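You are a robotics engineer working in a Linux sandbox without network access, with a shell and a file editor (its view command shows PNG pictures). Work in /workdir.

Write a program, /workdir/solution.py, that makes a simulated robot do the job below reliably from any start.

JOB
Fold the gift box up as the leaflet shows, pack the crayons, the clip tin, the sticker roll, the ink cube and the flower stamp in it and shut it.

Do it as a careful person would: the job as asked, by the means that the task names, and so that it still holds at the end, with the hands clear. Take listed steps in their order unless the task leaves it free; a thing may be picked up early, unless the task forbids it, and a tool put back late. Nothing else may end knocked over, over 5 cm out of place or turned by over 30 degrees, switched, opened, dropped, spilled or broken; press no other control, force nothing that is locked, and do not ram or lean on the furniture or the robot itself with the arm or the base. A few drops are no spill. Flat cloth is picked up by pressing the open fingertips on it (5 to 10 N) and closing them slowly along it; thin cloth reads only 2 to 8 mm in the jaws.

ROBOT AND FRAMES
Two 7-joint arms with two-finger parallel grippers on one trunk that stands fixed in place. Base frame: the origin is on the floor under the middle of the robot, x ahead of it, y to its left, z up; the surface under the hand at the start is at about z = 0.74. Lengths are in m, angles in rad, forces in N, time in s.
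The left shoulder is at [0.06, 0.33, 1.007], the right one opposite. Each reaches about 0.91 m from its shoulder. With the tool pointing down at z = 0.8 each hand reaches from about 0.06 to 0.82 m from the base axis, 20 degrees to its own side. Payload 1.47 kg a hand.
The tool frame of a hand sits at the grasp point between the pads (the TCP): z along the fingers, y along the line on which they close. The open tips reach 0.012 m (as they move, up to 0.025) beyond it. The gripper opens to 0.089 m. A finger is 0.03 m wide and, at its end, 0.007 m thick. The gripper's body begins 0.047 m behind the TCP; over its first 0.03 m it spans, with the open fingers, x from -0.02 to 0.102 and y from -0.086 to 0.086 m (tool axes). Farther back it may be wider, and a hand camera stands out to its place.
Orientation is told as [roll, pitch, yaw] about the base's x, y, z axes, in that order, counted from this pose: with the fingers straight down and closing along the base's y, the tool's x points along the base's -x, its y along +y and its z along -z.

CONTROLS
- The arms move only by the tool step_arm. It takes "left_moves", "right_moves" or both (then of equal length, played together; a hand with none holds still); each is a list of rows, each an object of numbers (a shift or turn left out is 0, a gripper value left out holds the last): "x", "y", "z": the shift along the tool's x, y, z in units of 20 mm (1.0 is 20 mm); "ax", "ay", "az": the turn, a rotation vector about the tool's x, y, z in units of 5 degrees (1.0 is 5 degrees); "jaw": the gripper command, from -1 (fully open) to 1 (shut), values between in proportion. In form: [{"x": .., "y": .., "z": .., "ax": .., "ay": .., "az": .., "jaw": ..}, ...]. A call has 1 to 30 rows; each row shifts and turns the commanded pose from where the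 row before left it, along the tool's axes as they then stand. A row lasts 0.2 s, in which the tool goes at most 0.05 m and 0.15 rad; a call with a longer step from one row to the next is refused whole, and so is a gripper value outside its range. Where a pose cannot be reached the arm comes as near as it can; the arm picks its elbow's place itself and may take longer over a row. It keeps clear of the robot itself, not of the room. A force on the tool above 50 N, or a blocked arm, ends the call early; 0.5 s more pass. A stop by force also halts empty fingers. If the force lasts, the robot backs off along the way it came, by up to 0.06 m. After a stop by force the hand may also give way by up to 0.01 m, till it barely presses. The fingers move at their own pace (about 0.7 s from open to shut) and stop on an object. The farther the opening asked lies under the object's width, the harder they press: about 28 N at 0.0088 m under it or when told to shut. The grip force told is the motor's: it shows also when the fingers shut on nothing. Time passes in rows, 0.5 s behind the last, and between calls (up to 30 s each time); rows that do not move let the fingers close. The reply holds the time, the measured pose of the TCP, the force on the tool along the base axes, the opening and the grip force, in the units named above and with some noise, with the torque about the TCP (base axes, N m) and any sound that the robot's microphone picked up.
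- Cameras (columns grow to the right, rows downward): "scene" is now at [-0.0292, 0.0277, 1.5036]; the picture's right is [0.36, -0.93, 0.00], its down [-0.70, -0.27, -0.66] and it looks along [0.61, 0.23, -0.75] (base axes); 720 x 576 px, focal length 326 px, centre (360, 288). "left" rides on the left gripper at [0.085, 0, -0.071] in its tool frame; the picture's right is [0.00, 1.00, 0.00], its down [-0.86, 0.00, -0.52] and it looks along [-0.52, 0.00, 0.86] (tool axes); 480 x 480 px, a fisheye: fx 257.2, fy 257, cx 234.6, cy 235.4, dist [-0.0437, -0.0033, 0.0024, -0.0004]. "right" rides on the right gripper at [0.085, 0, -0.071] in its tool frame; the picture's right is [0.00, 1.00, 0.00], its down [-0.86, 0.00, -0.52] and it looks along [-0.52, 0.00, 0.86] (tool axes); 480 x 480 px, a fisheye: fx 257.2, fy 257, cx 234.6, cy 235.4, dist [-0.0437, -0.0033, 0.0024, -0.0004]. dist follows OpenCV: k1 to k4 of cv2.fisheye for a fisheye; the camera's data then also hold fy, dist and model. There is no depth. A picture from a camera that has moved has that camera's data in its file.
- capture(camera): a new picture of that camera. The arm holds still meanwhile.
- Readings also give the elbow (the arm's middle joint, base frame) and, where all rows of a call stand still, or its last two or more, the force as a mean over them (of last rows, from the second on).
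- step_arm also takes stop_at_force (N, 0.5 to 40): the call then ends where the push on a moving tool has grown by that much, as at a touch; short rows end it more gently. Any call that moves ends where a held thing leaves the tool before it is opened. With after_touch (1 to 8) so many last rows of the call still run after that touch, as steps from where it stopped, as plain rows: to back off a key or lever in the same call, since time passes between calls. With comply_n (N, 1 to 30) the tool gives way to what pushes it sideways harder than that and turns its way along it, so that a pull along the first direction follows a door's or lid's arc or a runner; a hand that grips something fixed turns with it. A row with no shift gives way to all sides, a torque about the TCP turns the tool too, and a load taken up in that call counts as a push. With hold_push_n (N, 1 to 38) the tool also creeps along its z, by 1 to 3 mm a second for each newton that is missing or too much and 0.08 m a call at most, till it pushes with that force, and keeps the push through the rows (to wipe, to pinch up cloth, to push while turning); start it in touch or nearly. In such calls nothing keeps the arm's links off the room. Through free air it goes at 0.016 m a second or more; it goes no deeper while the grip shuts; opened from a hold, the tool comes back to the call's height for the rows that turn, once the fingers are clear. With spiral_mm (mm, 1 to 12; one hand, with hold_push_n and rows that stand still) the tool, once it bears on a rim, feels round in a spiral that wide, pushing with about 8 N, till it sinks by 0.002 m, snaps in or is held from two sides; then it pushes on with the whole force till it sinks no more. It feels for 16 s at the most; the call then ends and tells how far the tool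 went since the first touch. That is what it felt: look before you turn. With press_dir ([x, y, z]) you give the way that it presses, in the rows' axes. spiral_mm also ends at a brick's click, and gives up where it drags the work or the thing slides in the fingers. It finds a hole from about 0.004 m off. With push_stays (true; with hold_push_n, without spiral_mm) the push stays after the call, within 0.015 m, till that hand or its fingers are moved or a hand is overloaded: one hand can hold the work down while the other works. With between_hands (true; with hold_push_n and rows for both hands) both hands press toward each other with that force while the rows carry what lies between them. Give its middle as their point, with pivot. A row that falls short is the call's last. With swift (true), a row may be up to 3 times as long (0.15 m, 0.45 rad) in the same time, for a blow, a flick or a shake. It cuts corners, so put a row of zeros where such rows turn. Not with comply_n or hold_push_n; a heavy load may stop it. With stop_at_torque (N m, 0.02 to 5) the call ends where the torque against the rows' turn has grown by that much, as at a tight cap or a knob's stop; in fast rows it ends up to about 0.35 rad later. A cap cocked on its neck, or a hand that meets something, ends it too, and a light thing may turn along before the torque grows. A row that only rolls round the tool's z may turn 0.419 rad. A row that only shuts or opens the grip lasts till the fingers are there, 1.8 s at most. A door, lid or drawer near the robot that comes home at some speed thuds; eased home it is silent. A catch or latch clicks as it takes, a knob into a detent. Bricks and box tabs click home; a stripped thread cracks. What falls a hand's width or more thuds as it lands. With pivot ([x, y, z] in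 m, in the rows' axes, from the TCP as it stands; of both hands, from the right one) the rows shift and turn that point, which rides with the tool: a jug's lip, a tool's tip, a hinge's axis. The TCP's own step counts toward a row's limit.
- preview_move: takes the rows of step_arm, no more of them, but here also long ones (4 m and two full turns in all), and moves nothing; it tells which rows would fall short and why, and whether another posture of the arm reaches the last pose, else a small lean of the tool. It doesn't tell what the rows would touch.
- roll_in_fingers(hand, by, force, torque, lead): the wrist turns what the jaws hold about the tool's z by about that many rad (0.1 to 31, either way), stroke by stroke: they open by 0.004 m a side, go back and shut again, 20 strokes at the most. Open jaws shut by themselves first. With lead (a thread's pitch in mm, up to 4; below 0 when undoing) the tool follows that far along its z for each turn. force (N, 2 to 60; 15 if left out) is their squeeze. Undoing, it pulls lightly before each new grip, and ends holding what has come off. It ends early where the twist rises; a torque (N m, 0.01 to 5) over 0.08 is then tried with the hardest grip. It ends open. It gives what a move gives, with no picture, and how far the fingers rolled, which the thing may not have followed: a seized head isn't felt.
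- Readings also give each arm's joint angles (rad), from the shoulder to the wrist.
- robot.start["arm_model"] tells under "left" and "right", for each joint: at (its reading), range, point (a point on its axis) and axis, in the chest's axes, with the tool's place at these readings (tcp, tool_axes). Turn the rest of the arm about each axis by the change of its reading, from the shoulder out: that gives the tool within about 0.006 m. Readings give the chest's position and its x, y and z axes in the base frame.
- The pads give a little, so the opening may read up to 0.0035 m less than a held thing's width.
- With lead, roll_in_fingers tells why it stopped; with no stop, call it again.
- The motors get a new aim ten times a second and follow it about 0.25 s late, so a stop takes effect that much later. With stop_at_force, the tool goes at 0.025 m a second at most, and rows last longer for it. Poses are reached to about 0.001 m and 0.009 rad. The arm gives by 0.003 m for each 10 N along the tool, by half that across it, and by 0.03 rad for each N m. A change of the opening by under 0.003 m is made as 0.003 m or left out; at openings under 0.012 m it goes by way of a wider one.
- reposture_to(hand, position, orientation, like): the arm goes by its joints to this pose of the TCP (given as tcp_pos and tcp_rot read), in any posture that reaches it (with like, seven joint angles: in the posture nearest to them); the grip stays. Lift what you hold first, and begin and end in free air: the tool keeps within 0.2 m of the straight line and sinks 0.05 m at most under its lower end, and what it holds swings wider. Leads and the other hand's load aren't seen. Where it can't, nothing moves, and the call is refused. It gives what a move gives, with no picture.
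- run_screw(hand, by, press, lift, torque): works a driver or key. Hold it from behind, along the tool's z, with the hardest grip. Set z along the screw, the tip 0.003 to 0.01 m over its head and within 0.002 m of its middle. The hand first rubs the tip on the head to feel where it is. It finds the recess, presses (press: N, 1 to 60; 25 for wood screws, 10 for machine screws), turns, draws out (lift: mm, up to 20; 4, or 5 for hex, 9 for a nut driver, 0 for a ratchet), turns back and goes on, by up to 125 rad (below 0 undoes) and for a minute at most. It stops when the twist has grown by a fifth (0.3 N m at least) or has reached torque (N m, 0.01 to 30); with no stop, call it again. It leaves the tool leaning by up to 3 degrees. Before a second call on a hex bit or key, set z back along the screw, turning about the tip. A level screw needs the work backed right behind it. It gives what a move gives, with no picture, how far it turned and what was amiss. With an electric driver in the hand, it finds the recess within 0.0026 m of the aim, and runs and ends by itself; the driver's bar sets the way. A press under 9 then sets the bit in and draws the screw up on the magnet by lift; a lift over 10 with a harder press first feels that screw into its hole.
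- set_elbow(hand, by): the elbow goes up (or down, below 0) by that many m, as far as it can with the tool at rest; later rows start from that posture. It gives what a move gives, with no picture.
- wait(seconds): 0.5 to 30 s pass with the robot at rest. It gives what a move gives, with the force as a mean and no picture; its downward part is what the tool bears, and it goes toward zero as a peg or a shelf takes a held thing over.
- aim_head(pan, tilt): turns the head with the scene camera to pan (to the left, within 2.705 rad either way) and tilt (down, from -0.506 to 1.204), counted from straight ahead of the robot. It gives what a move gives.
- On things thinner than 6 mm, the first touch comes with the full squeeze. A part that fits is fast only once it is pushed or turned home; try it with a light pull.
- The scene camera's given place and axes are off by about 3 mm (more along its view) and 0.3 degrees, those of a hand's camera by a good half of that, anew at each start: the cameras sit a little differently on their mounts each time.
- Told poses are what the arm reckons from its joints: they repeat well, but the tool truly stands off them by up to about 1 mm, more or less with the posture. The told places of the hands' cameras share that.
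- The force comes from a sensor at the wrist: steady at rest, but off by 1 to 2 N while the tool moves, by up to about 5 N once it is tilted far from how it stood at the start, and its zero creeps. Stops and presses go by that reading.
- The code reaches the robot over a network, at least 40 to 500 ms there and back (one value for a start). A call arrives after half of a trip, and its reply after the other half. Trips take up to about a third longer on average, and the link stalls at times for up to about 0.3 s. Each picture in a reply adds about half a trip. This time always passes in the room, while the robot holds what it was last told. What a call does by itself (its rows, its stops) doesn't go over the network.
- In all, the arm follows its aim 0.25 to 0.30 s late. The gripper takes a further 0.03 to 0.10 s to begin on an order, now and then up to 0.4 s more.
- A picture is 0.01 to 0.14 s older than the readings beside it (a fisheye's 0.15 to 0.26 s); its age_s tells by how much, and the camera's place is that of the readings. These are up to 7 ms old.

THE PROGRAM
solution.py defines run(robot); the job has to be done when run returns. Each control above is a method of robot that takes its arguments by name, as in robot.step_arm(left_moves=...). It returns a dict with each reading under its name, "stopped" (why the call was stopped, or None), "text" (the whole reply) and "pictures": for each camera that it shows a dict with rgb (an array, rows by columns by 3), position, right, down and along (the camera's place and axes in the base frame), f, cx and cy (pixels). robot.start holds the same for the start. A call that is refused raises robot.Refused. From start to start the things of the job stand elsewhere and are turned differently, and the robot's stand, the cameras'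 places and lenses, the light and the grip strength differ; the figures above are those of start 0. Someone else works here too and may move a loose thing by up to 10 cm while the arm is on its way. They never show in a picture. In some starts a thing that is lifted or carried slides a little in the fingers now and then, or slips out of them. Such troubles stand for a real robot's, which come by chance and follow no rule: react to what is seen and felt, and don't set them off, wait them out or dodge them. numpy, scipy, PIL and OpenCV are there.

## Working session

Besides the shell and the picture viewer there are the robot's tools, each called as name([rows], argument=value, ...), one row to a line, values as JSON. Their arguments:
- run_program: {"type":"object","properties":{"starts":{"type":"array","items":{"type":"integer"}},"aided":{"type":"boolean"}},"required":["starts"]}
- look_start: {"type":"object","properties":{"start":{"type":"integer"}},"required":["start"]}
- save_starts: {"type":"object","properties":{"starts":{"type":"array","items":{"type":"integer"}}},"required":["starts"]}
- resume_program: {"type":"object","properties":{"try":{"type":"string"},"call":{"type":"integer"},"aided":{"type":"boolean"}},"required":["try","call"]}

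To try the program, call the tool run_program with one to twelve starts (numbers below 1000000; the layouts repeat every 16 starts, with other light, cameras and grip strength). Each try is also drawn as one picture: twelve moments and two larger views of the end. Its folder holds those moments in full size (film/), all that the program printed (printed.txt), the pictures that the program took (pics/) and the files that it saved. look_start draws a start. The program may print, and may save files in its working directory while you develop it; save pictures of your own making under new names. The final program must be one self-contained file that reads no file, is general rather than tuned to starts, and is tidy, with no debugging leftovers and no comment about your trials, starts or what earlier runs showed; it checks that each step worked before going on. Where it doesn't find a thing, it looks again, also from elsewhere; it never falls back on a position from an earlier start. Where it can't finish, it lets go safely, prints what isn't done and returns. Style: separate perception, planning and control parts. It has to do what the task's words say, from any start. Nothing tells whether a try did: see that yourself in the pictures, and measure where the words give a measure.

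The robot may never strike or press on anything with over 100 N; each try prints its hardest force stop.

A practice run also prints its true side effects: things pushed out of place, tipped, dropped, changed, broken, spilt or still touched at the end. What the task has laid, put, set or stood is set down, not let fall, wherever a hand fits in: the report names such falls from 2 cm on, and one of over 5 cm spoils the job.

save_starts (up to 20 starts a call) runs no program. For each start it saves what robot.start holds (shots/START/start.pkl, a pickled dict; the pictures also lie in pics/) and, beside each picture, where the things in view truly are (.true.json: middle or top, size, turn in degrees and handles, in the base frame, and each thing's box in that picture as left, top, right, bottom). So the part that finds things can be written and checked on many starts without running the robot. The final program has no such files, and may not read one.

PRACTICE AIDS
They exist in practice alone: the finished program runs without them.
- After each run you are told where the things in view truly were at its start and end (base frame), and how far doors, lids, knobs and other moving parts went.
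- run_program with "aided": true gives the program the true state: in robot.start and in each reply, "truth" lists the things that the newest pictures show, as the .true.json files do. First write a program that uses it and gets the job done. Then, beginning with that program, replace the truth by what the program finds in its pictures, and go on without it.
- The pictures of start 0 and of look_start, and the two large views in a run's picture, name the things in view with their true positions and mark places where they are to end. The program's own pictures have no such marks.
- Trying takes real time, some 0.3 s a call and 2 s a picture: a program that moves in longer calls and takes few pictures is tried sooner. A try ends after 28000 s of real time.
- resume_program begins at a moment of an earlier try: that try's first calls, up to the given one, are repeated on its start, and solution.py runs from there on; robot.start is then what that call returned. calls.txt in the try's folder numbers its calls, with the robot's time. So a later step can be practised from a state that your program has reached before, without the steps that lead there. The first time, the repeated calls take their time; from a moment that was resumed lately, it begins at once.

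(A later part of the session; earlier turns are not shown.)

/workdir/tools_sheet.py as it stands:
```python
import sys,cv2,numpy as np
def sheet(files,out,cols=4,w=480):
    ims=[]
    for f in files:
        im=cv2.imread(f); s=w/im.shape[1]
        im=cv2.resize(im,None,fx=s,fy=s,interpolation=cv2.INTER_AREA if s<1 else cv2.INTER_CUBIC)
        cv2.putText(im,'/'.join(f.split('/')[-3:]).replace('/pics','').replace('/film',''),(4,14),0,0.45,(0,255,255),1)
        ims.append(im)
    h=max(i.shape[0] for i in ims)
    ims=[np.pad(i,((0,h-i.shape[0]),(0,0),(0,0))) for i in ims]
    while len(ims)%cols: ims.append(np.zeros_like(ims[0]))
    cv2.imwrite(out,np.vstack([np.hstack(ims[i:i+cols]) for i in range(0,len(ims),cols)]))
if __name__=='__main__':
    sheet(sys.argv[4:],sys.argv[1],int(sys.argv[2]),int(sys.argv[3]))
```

View /workdir/tmp/a.png

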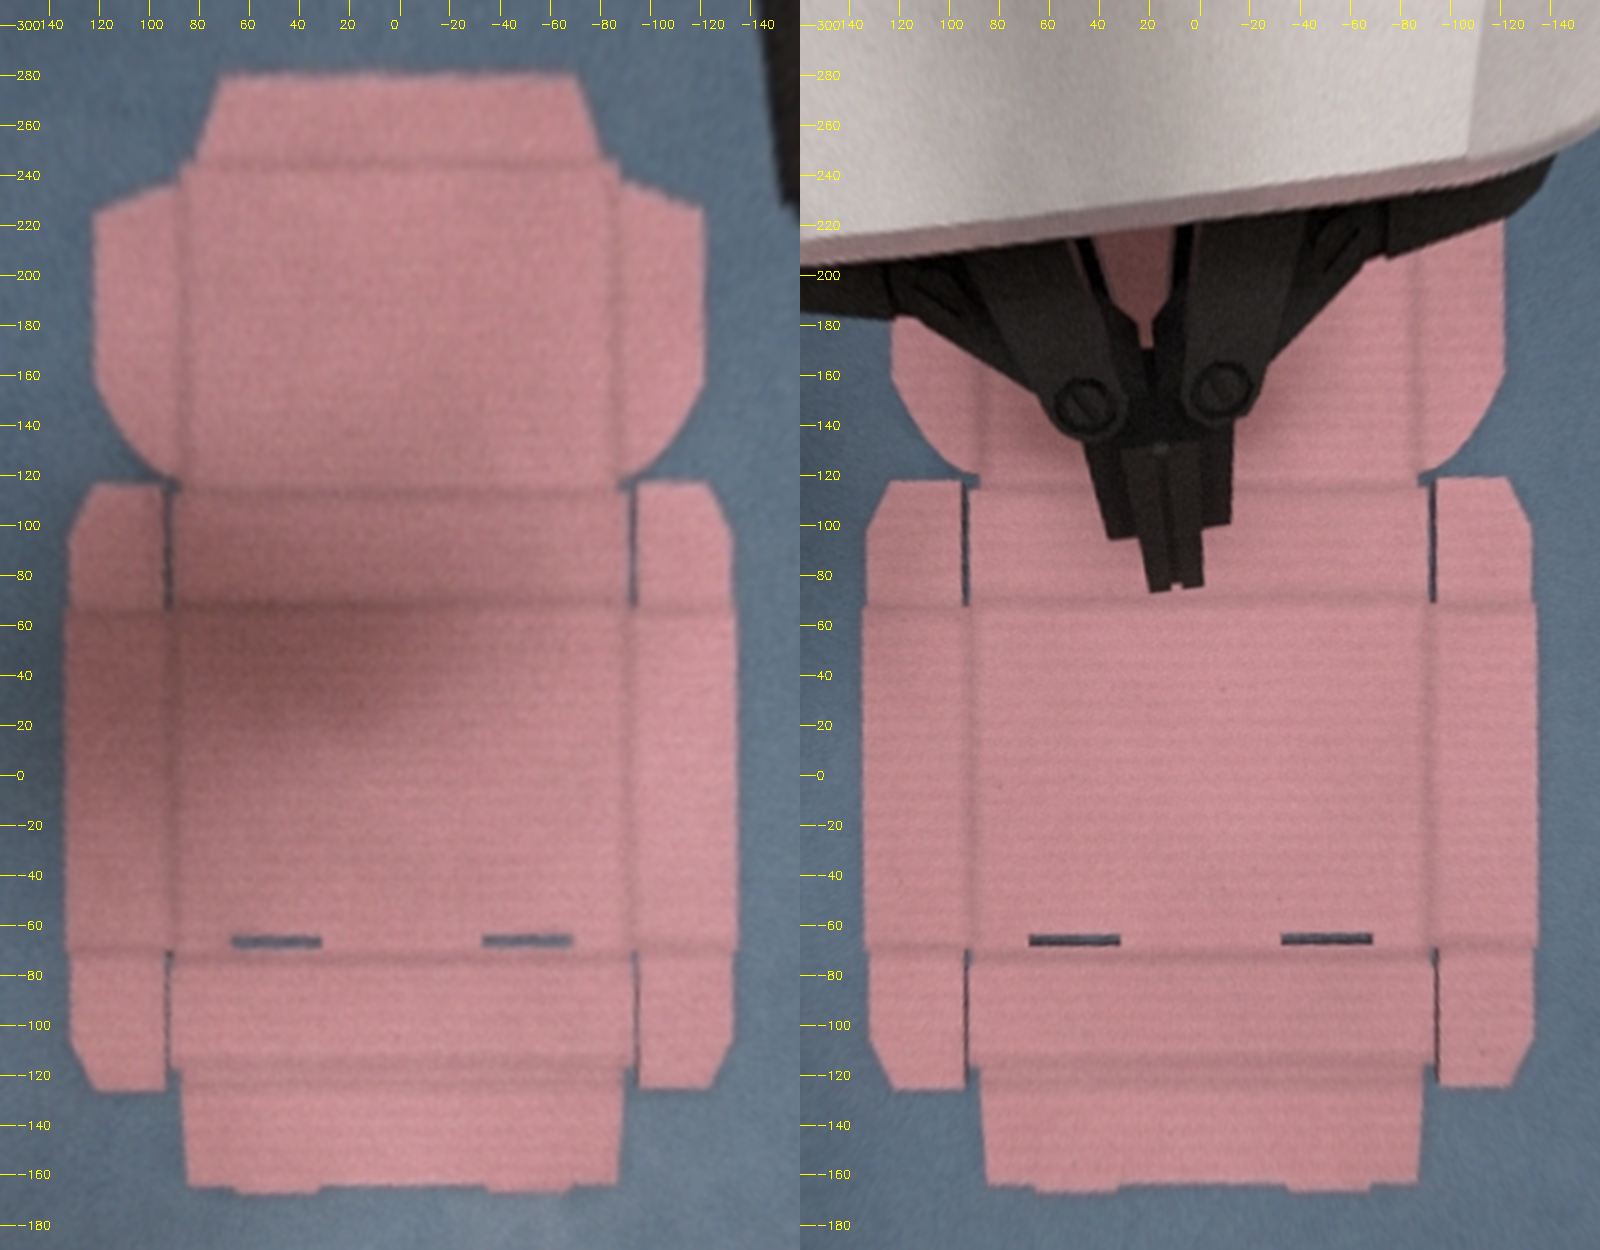

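```bash
cd /workdir; cat > core.py <<'E'
import numpy as np, cv2, pickle, json, time
from scipy.spatial.transform import Rotation as Rot
np.set_printoptions(precision=1,suppress=True,linewidth=200)
R0=np.diag([-1.,1.,-1.])
def rpy2R(r): return Rot.from_euler('xyz',r).as_matrix()@R0
def R2rpy(R): return Rot.from_matrix(R@R0.T).as_euler('xyz')
def Rx(d): return Rot.from_euler('x',d,degrees=True).as_matrix()
def Ry(d): return Rot.from_euler('y',d,degrees=True).as_matrix()
def Rz(d): return Rot.from_euler('z',d,degrees=True).as_matrix()
def jaw_for(w): return float(np.clip(1-2*w/89.,-1,1))
def tip_len(w):
    """mm from TCP to finger tips at opening w mm"""
    q=np.linspace(0,0.85,50); y=35+35.465*np.cos(q)-42.039*np.sin(q); z=35.465*np.sin(q)+42.039*np.cos(q)
    return 12+float(np.interp(w,(2*(y-26))[::-1],z[::-1]))-42.039
class Rig:
    """poses in box frame, mm; a pose is (tip point, R, opening mm)"""
    def __init__(s,robot):
        s.robot=robot; s.r=robot.start; s.T={}; s.cmd={}; s.w={}
        s.O=np.array([0,0,0.74]); s.B=np.eye(3); s.note(s.r); s.n=0
        for h in ('left','right'): s.sync(h); s.w[h]=s.r[h+'_opening']*1000
    def note(s,r):
        if 'left_tcp_pos' in r: s.r=r
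        tr=r.get('truth')
        if tr:
            if isinstance(tr,dict): tr=tr.get('things',tr)
            s.last_truth={t['name']:t for t in tr}
            s.T.update(s.last_truth)
        return r
    def call(s,name,**k):
        s.n+=1
        return s.note(getattr(s.robot,name)(**k))
    def sync(s,h): s.cmd[h]=(np.array(s.r[h+'_tcp_pos']),rpy2R(s.r[h+'_tcp_rot']))
    def frame(s,c=None,yaw=None):
        if c is None: b=s.T['gift box']; c=b['centre']; yaw=b['yaw']+90
        s.O=np.array([c[0],c[1],0.74]); s.B=Rz(yaw)
    def world(s,p,R,w):
        Rw=s.B@R; return s.O+s.B@np.array(p,float)/1000-Rw[:,2]*tip_len(w)/1000,Rw
    def tip(s,h,cmd=False):
        p,R=s.cmd[h] if cmd else (np.array(s.r[h+'_tcp_pos']),rpy2R(s.r[h+'_tcp_rot']))
        return s.B.T@(p+R[:,2]*tip_len(s.w[h])/1000-s.O)*1000
    def R(s,h): return s.B.T@s.cmd[h][1]
    def F(s,h): return s.B.T@np.array(s.r[h+'_ft_force'])
    def rows(s,paths,step,turn):
        N=max(len(v) for v in paths.values()); out={h:[] for h in paths}; cur={h:(s.cmd[h][0],s.cmd[h][1],s.w[h]) for h in paths}
        for i in range(N):
            tg={}; n=1
            for h,v in paths.items():
                wp=v[min(i,len(v)-1)]; p0,Ra,w0=cur[h]
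                R=wp[1] if len(wp)>1 and wp[1] is not None else s.B.T@Ra; w=wp[2] if len(wp)>2 else w0
                p,R=s.world(wp[0],R,w); rv=Rot.from_matrix(Ra.T@R).as_rotvec()
                tg[h]=(p,R,w,rv); n=max(n,int(np.ceil(max(np.linalg.norm(p-p0)/(step/1000),np.linalg.norm(rv)/turn)-1e-6)))
            for h in paths:
                p0,Ra,w0=cur[h]; p,R,w,rv=tg[h]
                a=p0+Ra[:,2]*tip_len(w0)/1000; b=p+R[:,2]*tip_len(w)/1000; pc,Rc=p0,Ra
                for k in range(1,n+1):
                    f=k/n; Rn=Ra@Rot.from_rotvec(rv*f).as_matrix(); wk=w0+(w-w0)*f
                    pn=a+(b-a)*f-Rn[:,2]*tip_len(wk)/1000
                    d=Rc.T@(pn-pc)/0.02; an=np.degrees(rv/n)/5
                    row=dict(zip(('x','y','z','ax','ay','az'),map(float,np.r_[d,an])))
                    if w!=w0: row['jaw']=jaw_for(wk)
                    out[h].append((row,pn,Rn,wk)); pc,Rc=pn,Rn
                cur[h]=(p,R,w)
        return out
    def go(s,left=None,right=None,step=40,turn=0.13,still=0,**k):
        paths={h:(v if isinstance(v,list) else [v]) for h,v in (('left',left),('right',right)) if v is not None}
        out=s.rows(paths,step,turn)
        for h in out: out[h]+=[({'x':0.},)+out[h][-1][1:]]*still
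        N=len(next(iter(out.values())))
        for i in range(0,N,30):
            r=s.call('step_arm',**{h+'_moves':[o[0] for o in v[i:i+30]] for h,v in out.items()},**k)
            for h,v in out.items():
                o=v[i:i+30][-1]; s.cmd[h]=(o[1],o[2]); s.w[h]=o[3]
                err=np.linalg.norm(np.array(r[h+'_tcp_pos'])-o[1])
                if err>0.004 and not r['stopped'] and 'hold_push_n' not in k: print('   !!',s.n,h,'off by',round(err*1000,1),[l for l in r['text'].split('\n') if ':' not in l[:24] or 'short' in l])
                if r['stopped'] or 'hold_push_n' in k or err>0.008: s.sync(h)
            if r['stopped']: print('   stopped',s.n,r['stopped']); break
        for l in r['text'].split('\n'):
            if 'sound' in l or 'heard' in l or 'click' in l: print('   SOUND',l)
        return r
    def show(s,tag='',hands=('left','right')):
        print('#%d'%s.n,tag,*['| %s tip %s cmd %s F %s o %.1f'%(h[0],s.tip(h),s.tip(h,True),s.F(h),s.r[h+'_opening']*1000) for h in hands])
    def angles(s,tag=''):
        T=s.last_truth; b=s.T['gift box']
        print('#%d'%s.n,tag,'  ANG',{n[9:]:t['now'] for n,t in T.items() if 'now' in t},'box',s.B.T@(np.array(b['centre'])-s.O)*1000,b['yaw'],b['tilt'])
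    def cap(s,c='scene',tag=''):
        r=s.call('capture',camera=c)
        if 'truth' in r: s.angles(tag)
        return r['pictures'][c]
def ori(yaw=0,roll=0,pitch=0):
    """yaw about the tool first, then lean: roll>0 points the fingers to +v, pitch>0 to -u"""
    return Ry(pitch)@Rx(roll)@Rz(yaw)@R0
E
cat > mk.sh <<'E'
#!/bin/bash
cat core.py $1 > solution.py
E
chmod +x mk.sh
cat > e1.py <<'E'
def run(robot):
    g=Rig(robot); g.frame()
    print(type(robot.start['truth']), len(robot.start['truth']))
    g.go(left=((0,190,100),ori(0,0),0),right=((0,-20,100),ori(0,25),0)); g.show('above')
    g.go(left=((0,190,10),)); 
    g.go(left=((0,190,-10),),step=1,stop_at_force=3); g.show('table'); print(g.r['text'])
    p=g.tip('left'); g.go(left=(p+[0,0,-3],),still=2); g.show('3 deeper')
    g.go(left=(g.tip('left',True),),still=2); g.show('zero rows')
    g.go(left=(g.tip('left',True),),still=2); g.show('zero rows')
    g.go(left=(g.tip('left',True)+[0,0,1],),still=2); g.show('up 1')
    g.go(left=(g.tip('left',True)+[0,0,1],),still=2); g.show('up 1')
    g.go(left=(g.tip('left',True)+[0,0,1],),still=2); g.show('up 1')
    g.go(left=(g.tip('left',True)+[0,0,1],),still=2); g.show('up 1')
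    g.go(left=((0,190,20),)); 
    g.go(left=((0,110,20),)); 
    g.go(left=((0,110,-10),),step=1,stop_at_force=3); g.show('card')
    p=g.tip('left'); g.go(left=(p+[0,0,-2],),still=2); g.show('2 deeper')
    g.go(left=((0,110,20),)); 
    g.go(left=((0,190,20),ori(),89)); 
    g.go(left=((0,190,-10),),step=1,stop_at_force=3); g.show('table open')
    p=g.tip('left'); g.go(left=(p+[0,0,-2],),still=2); g.show('2 deeper')
    g.go(left=((0,190,20),ori(),0)); 
    g.go(right=((0,-20,12),));
    g.go(right=((0,-20,-10),),step=1,stop_at_force=3); g.show('card')
    g.go(right=(g.tip('right'),),still=4,hold_push_n=10,push_stays=True); g.show('hold'); print(g.r['text']); print(g.r.keys())
    g.cap('scene'); g.cap('right'); g.cap('left')
E
./mk.sh e1.py
```

```text
(no output)
```

run_program(starts=[13], aided=true)

```text
start 13: the program ran to its end; ended at 51 s after 25 calls; force stops 0; side effects: swap is still touched; picture: runs/003_start13/film.png
truly, at the start (base frame, m): gift box middle [0.464, 0.218, 0.741], turned -97.0 degrees; crayons middle [0.618, -0.143, 0.753], turned -122.0 degrees; gift box inside top [0.466, 0.218, 0.743], turned -97.0 degrees; clip tin middle [0.506, -0.033, 0.753], turned -108.0 degrees; sticker roll middle [0.53, -0.148, 0.753], turned -118.0 degrees; ink cube middle [0.464, -0.113, 0.753], turned -124.0 degrees; flower stamp middle [0.572, -0.068, 0.754], turned -110.0 degrees; gift box front wall middle [0.372, 0.229, 0.741], turned to -0.0 degrees (shut 90.0, open 0.0); gift box left side middle [0.477, 0.331, 0.741], turned to 0.0 degrees (shut 90.0, open 0.0); gift box wall top middle [0.347, 0.232, 0.741], turned to -0.0 degrees (shut 90.0, open 0.0); gift box back wall middle [0.557, 0.208, 0.741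], turned to -0.0 degrees (shut 90.0, open 0.0); gift box inner wall middle [0.323, 0.234, 0.741], turned to 0.0 degrees (shut 90.0, open 0.0); gift box left front ear middle [0.382, 0.341, 0.741], turned to -0.0 degrees (shut 90.0, open 0.0); gift box right side middle [0.451, 0.106, 0.741], turned to 0.0 degrees (shut 90.0, open 0.0); gift box left back ear middle [0.569, 0.32, 0.741], turned to 0.0 degrees (shut 90.0, open 0.0); gift box right front ear middle [0.357, 0.117, 0.741], turned to -0.0 degrees (shut 90.0, open 0.0)
truly, at the end (base frame, m): gift box middle [0.466, 0.221, 0.741], turned -97.0 degrees; crayons middle [0.618, -0.143, 0.753], turned -122.0 degrees; gift box inside top [0.468, 0.22, 0.743], turned -97.0 degrees; clip tin middle [0.506, -0.033, 0.753], turned -108.0 degrees; sticker roll middle [0.53, -0.148, 0.753], turned -118.0 degrees; ink cube middle [0.464, -0.113, 0.753], turned -124.0 degrees; flower stamp middle [0.572, -0.068, 0.754], turned -110.0 degrees; gift box left side middle [0.479, 0.333, 0.741], turned to 0.0 degrees (shut 90.0, open 0.0); gift box right side middle [0.453, 0.108, 0.741], turned to 0.0 degrees (shut 90.0, open 0.0); gift box front wall middle [0.373, 0.231, 0.741], turned to 0.0 degrees (shut 90.0, open 0.0); gift box back wall middle [0.559, 0.21, 0.741], turned to 0.0 degrees (shut 90.0, open 0.0); gift box wall top middle [0.349, 0.234, 0.742], turned to -0.0 degrees (shut 90.0, open 0.0); gift box left back ear middle [0.571, 0.322, 0.742], turned to 0.0 degrees (shut 90.0, open 0.0); gift box right back ear middle [0.545, 0.098, 0.742], turned to 0.0 degrees (shut 90.0, open 0.0); gift box left front ear middle [0.384, 0.344, 0.742], turned to 0.0 degrees (shut 90.0, open 0.0); gift box right front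 ear middle [0.358, 0.119, 0.742], turned to 0.0 degrees (shut 90.0, open 0.0)
truly, parts that move: gift box front wall turns from 90 (shut) to 0 (open) degrees: -0 at the start, -0 to -0 on the way, 0 at the end; gift box left side turns from 90 (shut) to 0 (open) degrees: 0 at the start, 0 to 0 on the way, 0 at the end; gift box wall top turns from 90 (shut) to 0 (open) degrees: -0 at the start, -0 to -0 on the way, -0 at the end; gift box back wall turns from 90 (shut) to 0 (open) degrees: -0 at the start, -0 to -0 on the way, 0 at the end; gift box inner wall turns from 90 (shut) to 0 (open) degrees: 0 at the start, 0 to 0 on the way, 0 at the end; gift box left front ear turns from 90 (shut) to 0 (open) degrees: -0 at the start, -0 to -0 on the way, 0 at the end; gift box right side turns from 90 (shut) to 0 (open) degrees: 0 at the start, 0 to 0 on the way, 0 at the end; gift box left back ear turns from 90 (shut) to 0 (open) degrees: 0 at the start, 0 to 0 on the way, 0 at the end
 the commanded pose now lies on the row's line, as far along as the tool got
#21 card | l tip [ -0.2 190.1  20.2] cmd [ -0. 190.  20.] F [ 0.  -0.2 -0.3] o 0.0 | r tip [ -0.9 -20.3   4.8] cmd [ -0.9 -20.3   4.8] F [0.1 0.1 1.3] o 0.0
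#22 hold | l tip [ -0.2 190.   20.3] cmd [ -0. 190.  20.] F [ 0.  -0.1 -0.2] o 0.0 | r tip [  0.7 -17.4   3.8] cmd [  0.7 -17.4   3.8] F [-1.6 -2.9 10.2] o 0.0
time_s: 48.0
left_tcp_pos: [0.4869, 0.4065, 0.7846]
left_tcp_rot: [0.005, 0.0, -0.121]
left_ft_force: [0.0, -0.1, -0.2]
left_mean force: [-0.01, -0.1, -0.27]
left_moment: [0.02, 0.0, -0.01]
left_opening: 0.0
left_gripper_force: 20.0
left_joint angles: [1.709, -0.682, -1.878, 2.311, -0.941, 0.846, -2.775]
left_elbow: [0.1369, 0.518, 1.224]
right_tcp_pos: [0.4614, 0.1903, 0.7658]
right_tcp_rot: [0.44, 0.002, -0.122]
right_ft_force: [-1.9, -2.7, 10.2]
right_mean force: [-1.37, -1.86, 7.56]
right_still pressing with: 10
right_moment: [-0.08, 0.03, 0.01]
right_opening: 0.0
right_gripper_force: 21.1
right_joint angles: [1.33, 0.81, -0.536, 1.689, 1.175, 0.611, -2.971]
right_elbow: [0.1439, -0.1002, 1.1758]
right joints allow a turn about the tool's z of: [6.109, -1.396]
chest position: [-0.0002, -0.0001, 1.0069]
chest axes: [[1.0, 0.0, 0.0002], [0.0, 1.0, 0.0001], [-0.0002, -0.0001, 1.0]]
head pan, tilt: [0.002, 0.937]
dict_keys(['stopped', 'text', 'time_s', 'left_tcp_pos', 'left_tcp_rot', 'left_ft_force', 'left_mean force', 'left_moment', 'left_opening', 'left_gripper_force', 'left_joint angles', 'left_elbow', 'right_tcp_pos', 'right_tcp_rot', 'right_ft_force', 'right_mean force', 'right_still pressing with', 'right_moment', 'right_opening', 'right_gripper_force', 'right_joint angles', 'right_elbow', "right joints allow a turn about the tool's z of", 'chest position', 'chest axes', 'head pan, tilt', 'truth', 'pictures'])
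#23    ANG {'left side': 0.0, 'right side': 0.0, 'front wall': 0.0, 'back wall': 0.0, 'wall top': -0.0, 'left back ear': 0.0, 'right back ear': 0.0, 'left front ear': 0.0, 'right front ear': 0.0} box [1.7 2.2 1. ] -97.0 0
#24    ANG {'left side': 0.0, 'right side': 0.0, 'front wall': 0.0, 'back wall': 0.0, 'wall top': -0.0, 'left back ear': 0.0, 'right back ear': 0.0, 'left front ear': 0.0, 'right front ear': 0.0} box [1.7 2.2 1. ] -97.0 0
#25    ANG {'left side': 0.0, 'right side': 0.0, 'front wall': 0.0, 'back wall': 0.0, 'wall top': -0.0, 'left back ear': 0.0, 'right back ear': 0.0, 'left front ear': 0.0, 'right front ear': 0.0} box [1.6 3.2 1. ] -97.0 0
```

```bash
cd /workdir; grep -v '^left\|^right\|^chest\|^head' runs/003_start13/printed.txt; ls runs/003_start13/pics; python3 tools_sheet.py tmp/s.png 3 640 $(ls runs/003_start13/pics/*.png | tail -3)
```

```text
<class 'list'> 16
#1 above | l tip [  0.5 189.8  99.8] cmd [ -0. 190. 100.] F [-0.1 -0.2 -0.1] o 0.0 | r tip [  0.1 -19.9  99.9] cmd [ -0. -20. 100.] F [0.3 0.5 0.8] o 0.0
   stopped 3 stopped in row 12 (left hand): the force on the tool changed by as much as was asked; the commanded pose now lies on the row's line, as far along as the tool got
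#3 table | l tip [  0.4 190.2   0.3] cmd [  0.4 190.2   0.3] F [-0.1  0.1  0. ] o 0.0 | r tip [ -0.2 -20.1  99.4] cmd [ -0. -20. 100.] F [0.1 0.2 0.3] o 0.0
time_s: 8.1
stopped in row 12 (left hand): the force on the tool changed by as much as was asked; the commanded pose now lies on the row's line, as far along as the tool got
#4 3 deeper | l tip [  0.6 190.2   0.2] cmd [  0.4 190.2  -2.7] F [-3.4 -0.1  7.5] o 0.0 | r tip [ -0.4 -20.2  99.5] cmd [ -0. -20. 100.] F [0.1 0.2 0.3] o 0.0
#5 zero rows | l tip [  0.6 190.2   0.2] cmd [  0.4 190.2  -2.7] F [-3.5 -0.   7.4] o 0.0 | r tip [ -0.4 -20.2  99.5] cmd [ -0. -20. 100.] F [0.1 0.2 0.2] o 0.0
#6 zero rows | l tip [  0.6 190.2   0.2] cmd [  0.4 190.2  -2.7] F [-3.4 -0.1  7.3] o 0.0 | r tip [ -0.4 -20.2  99.5] cmd [ -0. -20. 100.] F [0.2 0.2 0.2] o 0.0
#7 up 1 | l tip [  0.6 190.2   0.2] cmd [  0.4 190.2  -1.7] F [-2.3 -0.1  5.1] o 0.0 | r tip [ -0.3 -20.1  99.5] cmd [ -0. -20. 100.] F [0.1 0.3 0.2] o 0.0
#8 up 1 | l tip [  0.6 190.2   0.3] cmd [  0.4 190.2  -0.7] F [-1.2 -0.   2.7] o 0.0 | r tip [ -0.3 -20.1  99.4] cmd [ -0. -20. 100.] F [0.1 0.2 0.2] o 0.0
#9 up 1 | l tip [  0.7 190.2   0.3] cmd [  0.4 190.2   0.3] F [-0.2 -0.1 -0.2] o 0.0 | r tip [ -0.2 -20.1  99.4] cmd [ -0. -20. 100.] F [0.1 0.3 0.3] o 0.0
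#10 up 1 | l tip [  0.8 190.3   1.1] cmd [  0.4 190.2   1.3] F [ 0.2  0.2 -0.4] o 0.0 | r tip [ -0.2 -20.1  99.4] cmd [ -0. -20. 100.] F [0.1 0.3 0.2] o 0.0
   stopped 13 stopped in row 19 (left hand): the force on the tool changed by as much as was asked; the commanded pose now lies on the row's line, as far along as the tool got
#13 card | l tip [  0.2 109.9   3.1] cmd [  0.2 109.9   3.1] F [-0.1 -0.4 -0.1] o 0.0 | r tip [ -0.2 -20.1  99.4] cmd [ -0. -20. 100.] F [0.1 0.2 0.3] o 0.0
#14 2 deeper | l tip [  0.3 110.    3. ] cmd [  0.2 109.9   1.1] F [-1.7  0.1  4.6] o 0.0 | r tip [ -0.3 -20.1  99.5] cmd [ -0. -20. 100.] F [0.2 0.2 0.2] o 0.0
   stopped 17 stopped in row 22 (left hand): the force on the tool changed by as much as was asked; the commanded pose now lies on the row's line, as far along as the tool got
#17 table open | l tip [ -0.3 190.4   0.5] cmd [ -0.3 190.4   0.5] F [-0.1 -0.2 -0.1] o 88.8 | r tip [ -0.2 -20.1  99.4] cmd [ -0. -20. 100.] F [0.1 0.2 0.2] o 0.0
#18 2 deeper | l tip [ -0.3 190.4   0.4] cmd [ -0.3 190.4  -1.5] F [-1.8 -0.   4.7] o 88.8 | r tip [ -0.3 -20.1  99.5] cmd [ -0. -20. 100.] F [0.2 0.3 0.2] o 0.0
   stopped 21 stopped in row 11 (right hand): the force on the tool changed by as much as was asked; the commanded pose now lies on the row's line, as far along as the tool got
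#21 card | l tip [ -0.2 190.1  20.2] cmd [ -0. 190.  20.] F [ 0.  -0.2 -0.3] o 0.0 | r tip [ -0.9 -20.3   4.8] cmd [ -0.9 -20.3   4.8] F [0.1 0.1 1.3] o 0.0
#22 hold | l tip [ -0.2 190.   20.3] cmd [ -0. 190.  20.] F [ 0.  -0.1 -0.2] o 0.0 | r tip [  0.7 -17.4   3.8] cmd [  0.7 -17.4   3.8] F [-1.6 -2.9 10.2] o 0.0
time_s: 48.0
dict_keys(['stopped', 'text', 'time_s', 'left_tcp_pos', 'left_tcp_rot', 'left_ft_force', 'left_mean force', 'left_moment', 'left_opening', 'left_gripper_force', 'left_joint angles', 'left_elbow', 'right_tcp_pos', 'right_tcp_rot', 'right_ft_force', 'right_mean force', 'right_still pressing with', 'right_moment', 'right_opening', 'right_gripper_force', 'right_joint angles', 'right_elbow', "right joints allow a turn about the tool's z of", 'chest position', 'chest axes', 'head pan, tilt', 'truth', 'pictures'])
#23    ANG {'left side': 0.0, 'right side': 0.0, 'front wall': 0.0, 'back wall': 0.0, 'wall top': -0.0, 'left back ear': 0.0, 'right back ear': 0.0, 'left front ear': 0.0, 'right front ear': 0.0} box [1.7 2.2 1. ] -97.0 0
#24    ANG {'left side': 0.0, 'right side': 0.0, 'front wall': 0.0, 'back wall': 0.0, 'wall top': -0.0, 'left back ear': 0.0, 'right back ear': 0.0, 'left front ear': 0.0, 'right front ear': 0.0} box [1.7 2.2 1. ] -97.0 0
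#25    ANG {'left side': 0.0, 'right side': 0.0, 'front wall': 0.0, 'back wall': 0.0, 'wall top': -0.0, 'left back ear': 0.0, 'right back ear': 0.0, 'left front ear': 0.0, 'right front ear': 0.0} box [1.6 3.2 1. ] -97.0 0
000_left.json
000_left.png
000_right.json
000_right.png
000_scene.json
000_scene.png
029_scene.json
029_scene.png
030_right.json
030_right.png
031_left.json
031_left.png
```

View /workdir/tmp/s.png

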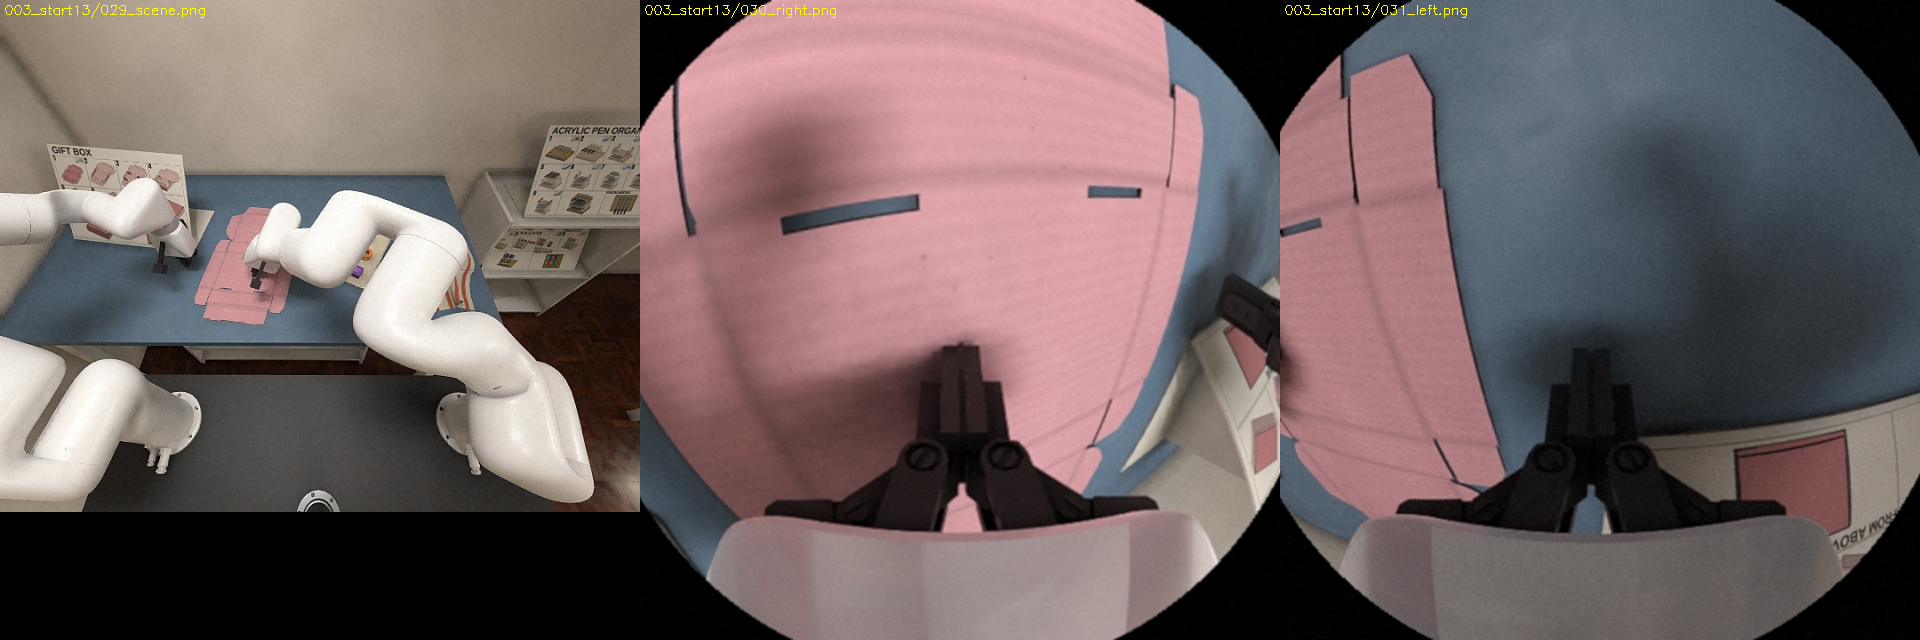

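```bash
cd /workdir; cat > e2.py <<'E'
def run(robot):
    g=Rig(robot); g.frame()
    g.go(left=((0,160,60),ori(0,0),0),right=((0,-40,60),ori(0,20),0))
    g.go(left=((0,155,1.0),),right=((0,-40,8),))
    g.go(right=((0,-40,-10),),step=1,stop_at_force=3); g.show('card')
    p=g.tip('right'); g.go(right=(p+[-1.5,-2.5,-5],),still=2); g.show('hold'); g.angles()
    g.go(left=((0,130,1.0),),step=1,stop_at_force=2); g.show('edge')
    e=g.tip('left'); L=43; hv=e[1]-7-L
    print('hinge v',hv)
    def at(th,press=0.7):
        t=np.radians(th)
        if th<=90: return (e[0],hv+(L-press)*np.cos(t)+7+1.4*np.sin(t),max(1.0,1.4+L*np.sin(t)-min(5,th/6)))
        return (e[0],hv+35*np.cos(t)+7+1.4*np.sin(t),1.4+35*np.sin(t)-1.4*np.cos(t))
    for th in (0,3,6,10,15,20,30,40,50,60,70,80,90):
        g.go(left=(at(th),),step=2,still=2); g.show(th,['left']); g.angles()
    g.cap('right')
    for th in (80,70,60,50,40,30,20):
        g.go(left=(at(th,0),),step=2,still=2); g.show(th,['left']); g.angles()
    g.cap('right')
    g.call('wait',seconds=10); g.cap('right')
E
./mk.sh e2.py
```

```text
(no output)
```

run_program(starts=[13], aided=true)

```text
start 13: the program ran to its end; ended at 69 s after 29 calls; force stops 0; side effects: swap is still touched; picture: runs/004_start13/film.png
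truly, at the start (base frame, m): gift box middle [0.464, 0.218, 0.741], turned -97.0 degrees; crayons middle [0.618, -0.143, 0.753], turned -122.0 degrees; gift box inside top [0.466, 0.218, 0.743], turned -97.0 degrees; clip tin middle [0.506, -0.033, 0.753], turned -108.0 degrees; sticker roll middle [0.53, -0.148, 0.753], turned -118.0 degrees; ink cube middle [0.464, -0.113, 0.753], turned -124.0 degrees; flower stamp middle [0.572, -0.068, 0.754], turned -110.0 degrees; gift box front wall middle [0.372, 0.229, 0.741], turned to -0.0 degrees (shut 90.0, open 0.0); gift box left side middle [0.477, 0.331, 0.741], turned to 0.0 degrees (shut 90.0, open 0.0); gift box wall top middle [0.347, 0.232, 0.741], turned to -0.0 degrees (shut 90.0, open 0.0); gift box back wall middle [0.557, 0.208, 0.741], turned to -0.0 degrees (shut 90.0, open 0.0); gift box inner wall middle [0.323, 0.234, 0.741], turned to 0.0 degrees (shut 90.0, open 0.0); gift box left front ear middle [0.382, 0.341, 0.741], turned to -0.0 degrees (shut 90.0, open 0.0); gift box right side middle [0.451, 0.106, 0.741], turned to 0.0 degrees (shut 90.0, open 0.0); gift box left back ear middle [0.569, 0.32, 0.741], turned to 0.0 degrees (shut 90.0, open 0.0); gift box right front ear middle [0.357, 0.117, 0.741], turned to -0.0 degrees (shut 90.0, open 0.0)
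truly, at the end (base frame, m): gift box middle [0.464, 0.218, 0.741], turned -97.0 degrees; crayons middle [0.618, -0.143, 0.753], turned -122.0 degrees; gift box inside top [0.466, 0.218, 0.743], turned -97.0 degrees; clip tin middle [0.506, -0.033, 0.753], turned -108.0 degrees; sticker roll middle [0.53, -0.148, 0.753], turned -118.0 degrees; ink cube middle [0.464, -0.113, 0.753], turned -124.0 degrees; flower stamp middle [0.572, -0.068, 0.754], turned -110.0 degrees; gift box left side middle [0.477, 0.331, 0.741], turned to 0.0 degrees (shut 90.0, open 0.0); gift box right side middle [0.451, 0.106, 0.742], turned to 0.0 degrees (shut 90.0, open 0.0); gift box left back ear middle [0.569, 0.32, 0.742], turned to 0.0 degrees (shut 90.0, open 0.0); gift box left front ear middle [0.382, 0.341, 0.742], turned to 0.0 degrees (shut 90.0, open 0.0); gift box front wall middle [0.372, 0.229, 0.741], turned to 0.0 degrees (shut 90.0, open 0.0); gift box back wall middle [0.557, 0.208, 0.741], turned to 0.0 degrees (shut 90.0, open 0.0); gift box right back ear middle [0.544, 0.096, 0.742], turned to 0.0 degrees (shut 90.0, open 0.0); gift box right front ear middle [0.357, 0.117, 0.742], turned to 0.0 degrees (shut 90.0, open 0.0); gift box wall top middle [0.347, 0.232, 0.742], turned to -0.0 degrees (shut 90.0, open 0.0)
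truly, parts that move: gift box front wall turns from 90 (shut) to 0 (open) degrees: -0 at the start, -0 to -0 on the way, 0 at the end; gift box left side turns from 90 (shut) to 0 (open) degrees: 0 at the start, 0 to 0 on the way, 0 at the end; gift box wall top turns from 90 (shut) to 0 (open) degrees: -0 at the start, -0 to -0 on the way, -0 at the end; gift box back wall turns from 90 (shut) to 0 (open) degrees: -0 at the start, -0 to -0 on the way, 0 at the end; gift box inner wall turns from 90 (shut) to 0 (open) degrees: 0 at the start, 0 to 0 on the way, 0 at the end; gift box left front ear turns from 90 (shut) to 0 (open) degrees: -0 at the start, -0 to -0 on the way, 0 at the end; gift box right side turns from 90 (shut) to 0 (open) degrees: 0 at the start, 0 to 0 on the way, 0 at the end; gift box left back ear turns from 90 (shut) to 0 (open) degrees: 0 at the start, 0 to 0 on the way, 0 at the end
7] F [-0.1 -0.6  0.2] o 0.0
#20    ANG {'left side': 0.0, 'right side': 0.0, 'front wall': 0.0, 'back wall': 0.0, 'left back ear': 0.0, 'left front ear': 0.0, 'right back ear': 0.0, 'right front ear': 0.0, 'wall top': -0.0} box [0. 0. 1.] -97.0 0
#21 70 | l tip [ -0.5 113.8  35.6] cmd [ -0.3 113.8  36.8] F [ 0.1 -0.7 -0.2] o 0.0
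#21    ANG {'left side': 0.0, 'right side': 0.0, 'front wall': 0.0, 'back wall': 0.0, 'left back ear': 0.0, 'left front ear': 0.0, 'right back ear': 0.0, 'right front ear': 0.0, 'wall top': -0.0} box [0. 0. 1.] -97.0 0
#22 60 | l tip [ -0.2 121.3  32.8] cmd [ -0.3 120.5  33.6] F [ 0.1 -0.3 -0.5] o 0.0
#22    ANG {'left side': 0.0, 'right side': 0.0, 'front wall': 0.0, 'left back ear': 0.0, 'back wall': 0.0, 'left front ear': 0.0, 'right back ear': 0.0, 'right front ear': 0.0, 'wall top': -0.0} box [0. 0. 1.] -97.0 0
#23 50 | l tip [  0.1 127.2  28.2] cmd [ -0.3 126.5  29.3] F [-0.3 -0.   0. ] o 0.0
#23    ANG {'left side': 0.0, 'right side': 0.0, 'left back ear': 0.0, 'front wall': 0.0, 'back wall': 0.0, 'left front ear': 0.0, 'right back ear': 0.0, 'right front ear': 0.0, 'wall top': -0.0} box [0. 0. 1.] -97.0 0
#24 40 | l tip [ -1.  132.   23.7] cmd [ -0.3 131.6  24. ] F [ 0.2 -0.1 -0.2] o 0.0
#24    ANG {'left side': 0.0, 'right side': 0.0, 'left back ear': 0.0, 'front wall': 0.0, 'left front ear': 0.0, 'back wall': 0.0, 'right back ear': 0.0, 'right front ear': 0.0, 'wall top': -0.0} box [0. 0. 1.] -97.0 0
#25 30 | l tip [ -1.  135.7  16.8] cmd [ -0.3 135.7  17.9] F [0.2 0.1 0.2] o 0.0
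#25    ANG {'left side': 0.0, 'right side': 0.0, 'left back ear': 0.0, 'left front ear': 0.0, 'front wall': 0.0, 'back wall': 0.0, 'right back ear': 0.0, 'right front ear': 0.0, 'wall top': -0.0} box [0. 0. 1.] -97.0 0
#26 20 | l tip [ -0.6 139.2  12.2] cmd [ -0.3 138.7  12.8] F [-0.1 -0.4  0. ] o 0.0
#26    ANG {'left side': 0.0, 'right side': 0.0, 'left back ear': 0.0, 'left front ear': 0.0, 'front wall': 0.0, 'back wall': 0.0, 'right back ear': 0.0, 'right front ear': 0.0, 'wall top': -0.0} box [0. 0. 1.] -97.0 0
#27    ANG {'left side': 0.0, 'right side': 0.0, 'left back ear': 0.0, 'left front ear': 0.0, 'front wall': 0.0, 'back wall': 0.0, 'right back ear': 0.0, 'right front ear': 0.0, 'wall top': -0.0} box [0. 0. 1.] -97.0 0
#29    ANG {'left side': 0.0, 'right side': 0.0, 'left back ear': 0.0, 'left front ear': 0.0, 'front wall': 0.0, 'back wall': 0.0, 'right back ear': 0.0, 'right front ear': 0.0, 'wall top': -0.0} box [0. 0. 1.] -97.0 0
```

```bash
cd /workdir; grep -v 'ANG' runs/004_start13/printed.txt | head -20
```

```text
   stopped 3 stopped in row 8 (right hand): the force on the tool changed by as much as was asked; the commanded pose now lies on the row's line, as far along as the tool got
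#3 card | l tip [ -0.4 155.3   0.6] cmd [  0. 155.   1.] F [ 0.3 -0.3 -0.3] o 0.0 | r tip [ -0.2 -39.9   4.4] cmd [ -0.2 -39.9   4.4] F [0.3 0.3 1. ] o 0.0
   !! 4 right off by 5.0 ["right joints allow a turn about the tool's z of: [5.934, -1.396]"]
#4 hold | l tip [ -0.5 155.3   0.6] cmd [  0. 155.   1.] F [ 0.2 -0.4 -0.3] o 0.0 | r tip [ -0.4 -40.3   4. ] cmd [ -1.7 -42.4  -0.6] F [1.2 1.5 5.6] o 0.0
   stopped 5 stopped in row 16 (left hand): the force on the tool changed by as much as was asked; the commanded pose now lies on the row's line, as far along as the tool got
#5 edge | l tip [ -0.3 140.8   1.4] cmd [ -0.3 140.8   1.4] F [-0.8  0.1  1. ] o 0.0 | r tip [ -0.4 -40.3   4.4] cmd [ -1.7 -42.4  -0.6] F [0.5 0.4 1.5] o 0.0
hinge v 90.76717565391769
#6 0 | l tip [ -0.3 140.8   1.3] cmd [ -0.3 140.1   1.4] F [-0.5 -0.3  0.9] o 0.0
#7 3 | l tip [ -0.1 140.8   2.3] cmd [ -0.3 140.1   3.2] F [ 0.  -0.2 -0.1] o 0.0
#8 6 | l tip [ -0.3 140.7   3.5] cmd [ -0.3 140.    4.9] F [ 0.2  0.1 -0.4] o 0.0
#9 10 | l tip [ -0.1 139.9   6. ] cmd [ -0.3 139.7   7.2] F [ 0.2  0.  -0.4] o 0.0
#10 15 | l tip [ -1.  139.4   9.4] cmd [ -0.3 139.   10. ] F [ 0.1  0.2 -0.1] o 0.0
#11 20 | l tip [ -0.7 138.4  11.8] cmd [ -0.3 138.   12.8] F [-0.3 -0.  -0.1] o 0.0
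#12 30 | l tip [ -0.4 135.4  17.3] cmd [ -0.3 135.1  17.9] F [ 0.1 -0.3 -0.5] o 0.0
#13 40 | l tip [ -0.6 131.6  23.3] cmd [ -0.3 131.1  24. ] F [-0.2 -0.2 -0.1] o 0.0
#14 50 | l tip [ -0.1 126.7  28.3] cmd [ -0.3 126.   29.3] F [ 0.1 -0.1 -0.2] o 0.0
#15 60 | l tip [ -0.8 119.9  33. ] cmd [ -0.3 120.1  33.6] F [ 0.3  0.2 -0.3] o 0.0
#16 70 | l tip [ -1.1 114.5  36.4] cmd [ -0.3 113.6  36.8] F [ 0.2 -0.2 -0.2] o 0.0
#17 80 | l tip [ -0.5 106.9  37.6] cmd [ -0.3 106.5  38.7] F [-0.2 -0.1 -0.3] o 0.0
#18 90 | l tip [-0.6 99.2 38.9] cmd [-0.3 99.2 39.4] F [-0.1  0.3 -0.1] o 0.0
```

```bash
cd /workdir; cat > e2.py <<'E'
def run(robot):
    g=Rig(robot); g.frame()
    g.go(left=((0,160,60),ori(0,0),0),right=((0,-40,60),ori(0,0),0))
    g.go(left=((0,148,5.0),),right=((0,-40,8),))
    g.go(left=((0,148,0.8),),right=((0,-40,3),))
    g.go(right=(g.tip('right',1),),still=4,hold_push_n=15,push_stays=True); g.show('hold'); g.angles()
    for v in (144,142,141,140,139,138):
        g.go(left=((0,v,0.8),),step=2,still=2); g.show(v); 
    g.angles()
    L=43; hv=91.5+g.tip('right')[1]+40
    def at(th,press=2.5):
        t=np.radians(th)
        if th<=90: return (0,hv+L*np.cos(t)+6.3-press*np.cos(t)+1.4*np.sin(t),max(0.8,1.4+L*np.sin(t)-min(5,th/12)))
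        return (0,hv+35*np.cos(t)+7+1.4*np.sin(t),1.4+35*np.sin(t)-1.4*np.cos(t))
    for th in (3,6,10,15,20,30,40,50,60,70,80,90):
        g.go(left=(at(th),),step=2,still=2); g.show(th); print(g.T['gift box left side']['now'])
    g.cap('right')
    for th in (80,70,60,50,40,30,20):
        g.go(left=(at(th,0),),step=2,still=2); g.show(th);  print(g.T['gift box left side']['now'])
    g.cap('right')
    g.call('wait',seconds=10); g.cap('right')
E
./mk.sh e2.py; cat > last.sh <<'E'
#!/bin/bash
ls -d /workdir/runs/* | tail -${1:-1}
E
chmod +x last.sh
```

```text
(no output)
```

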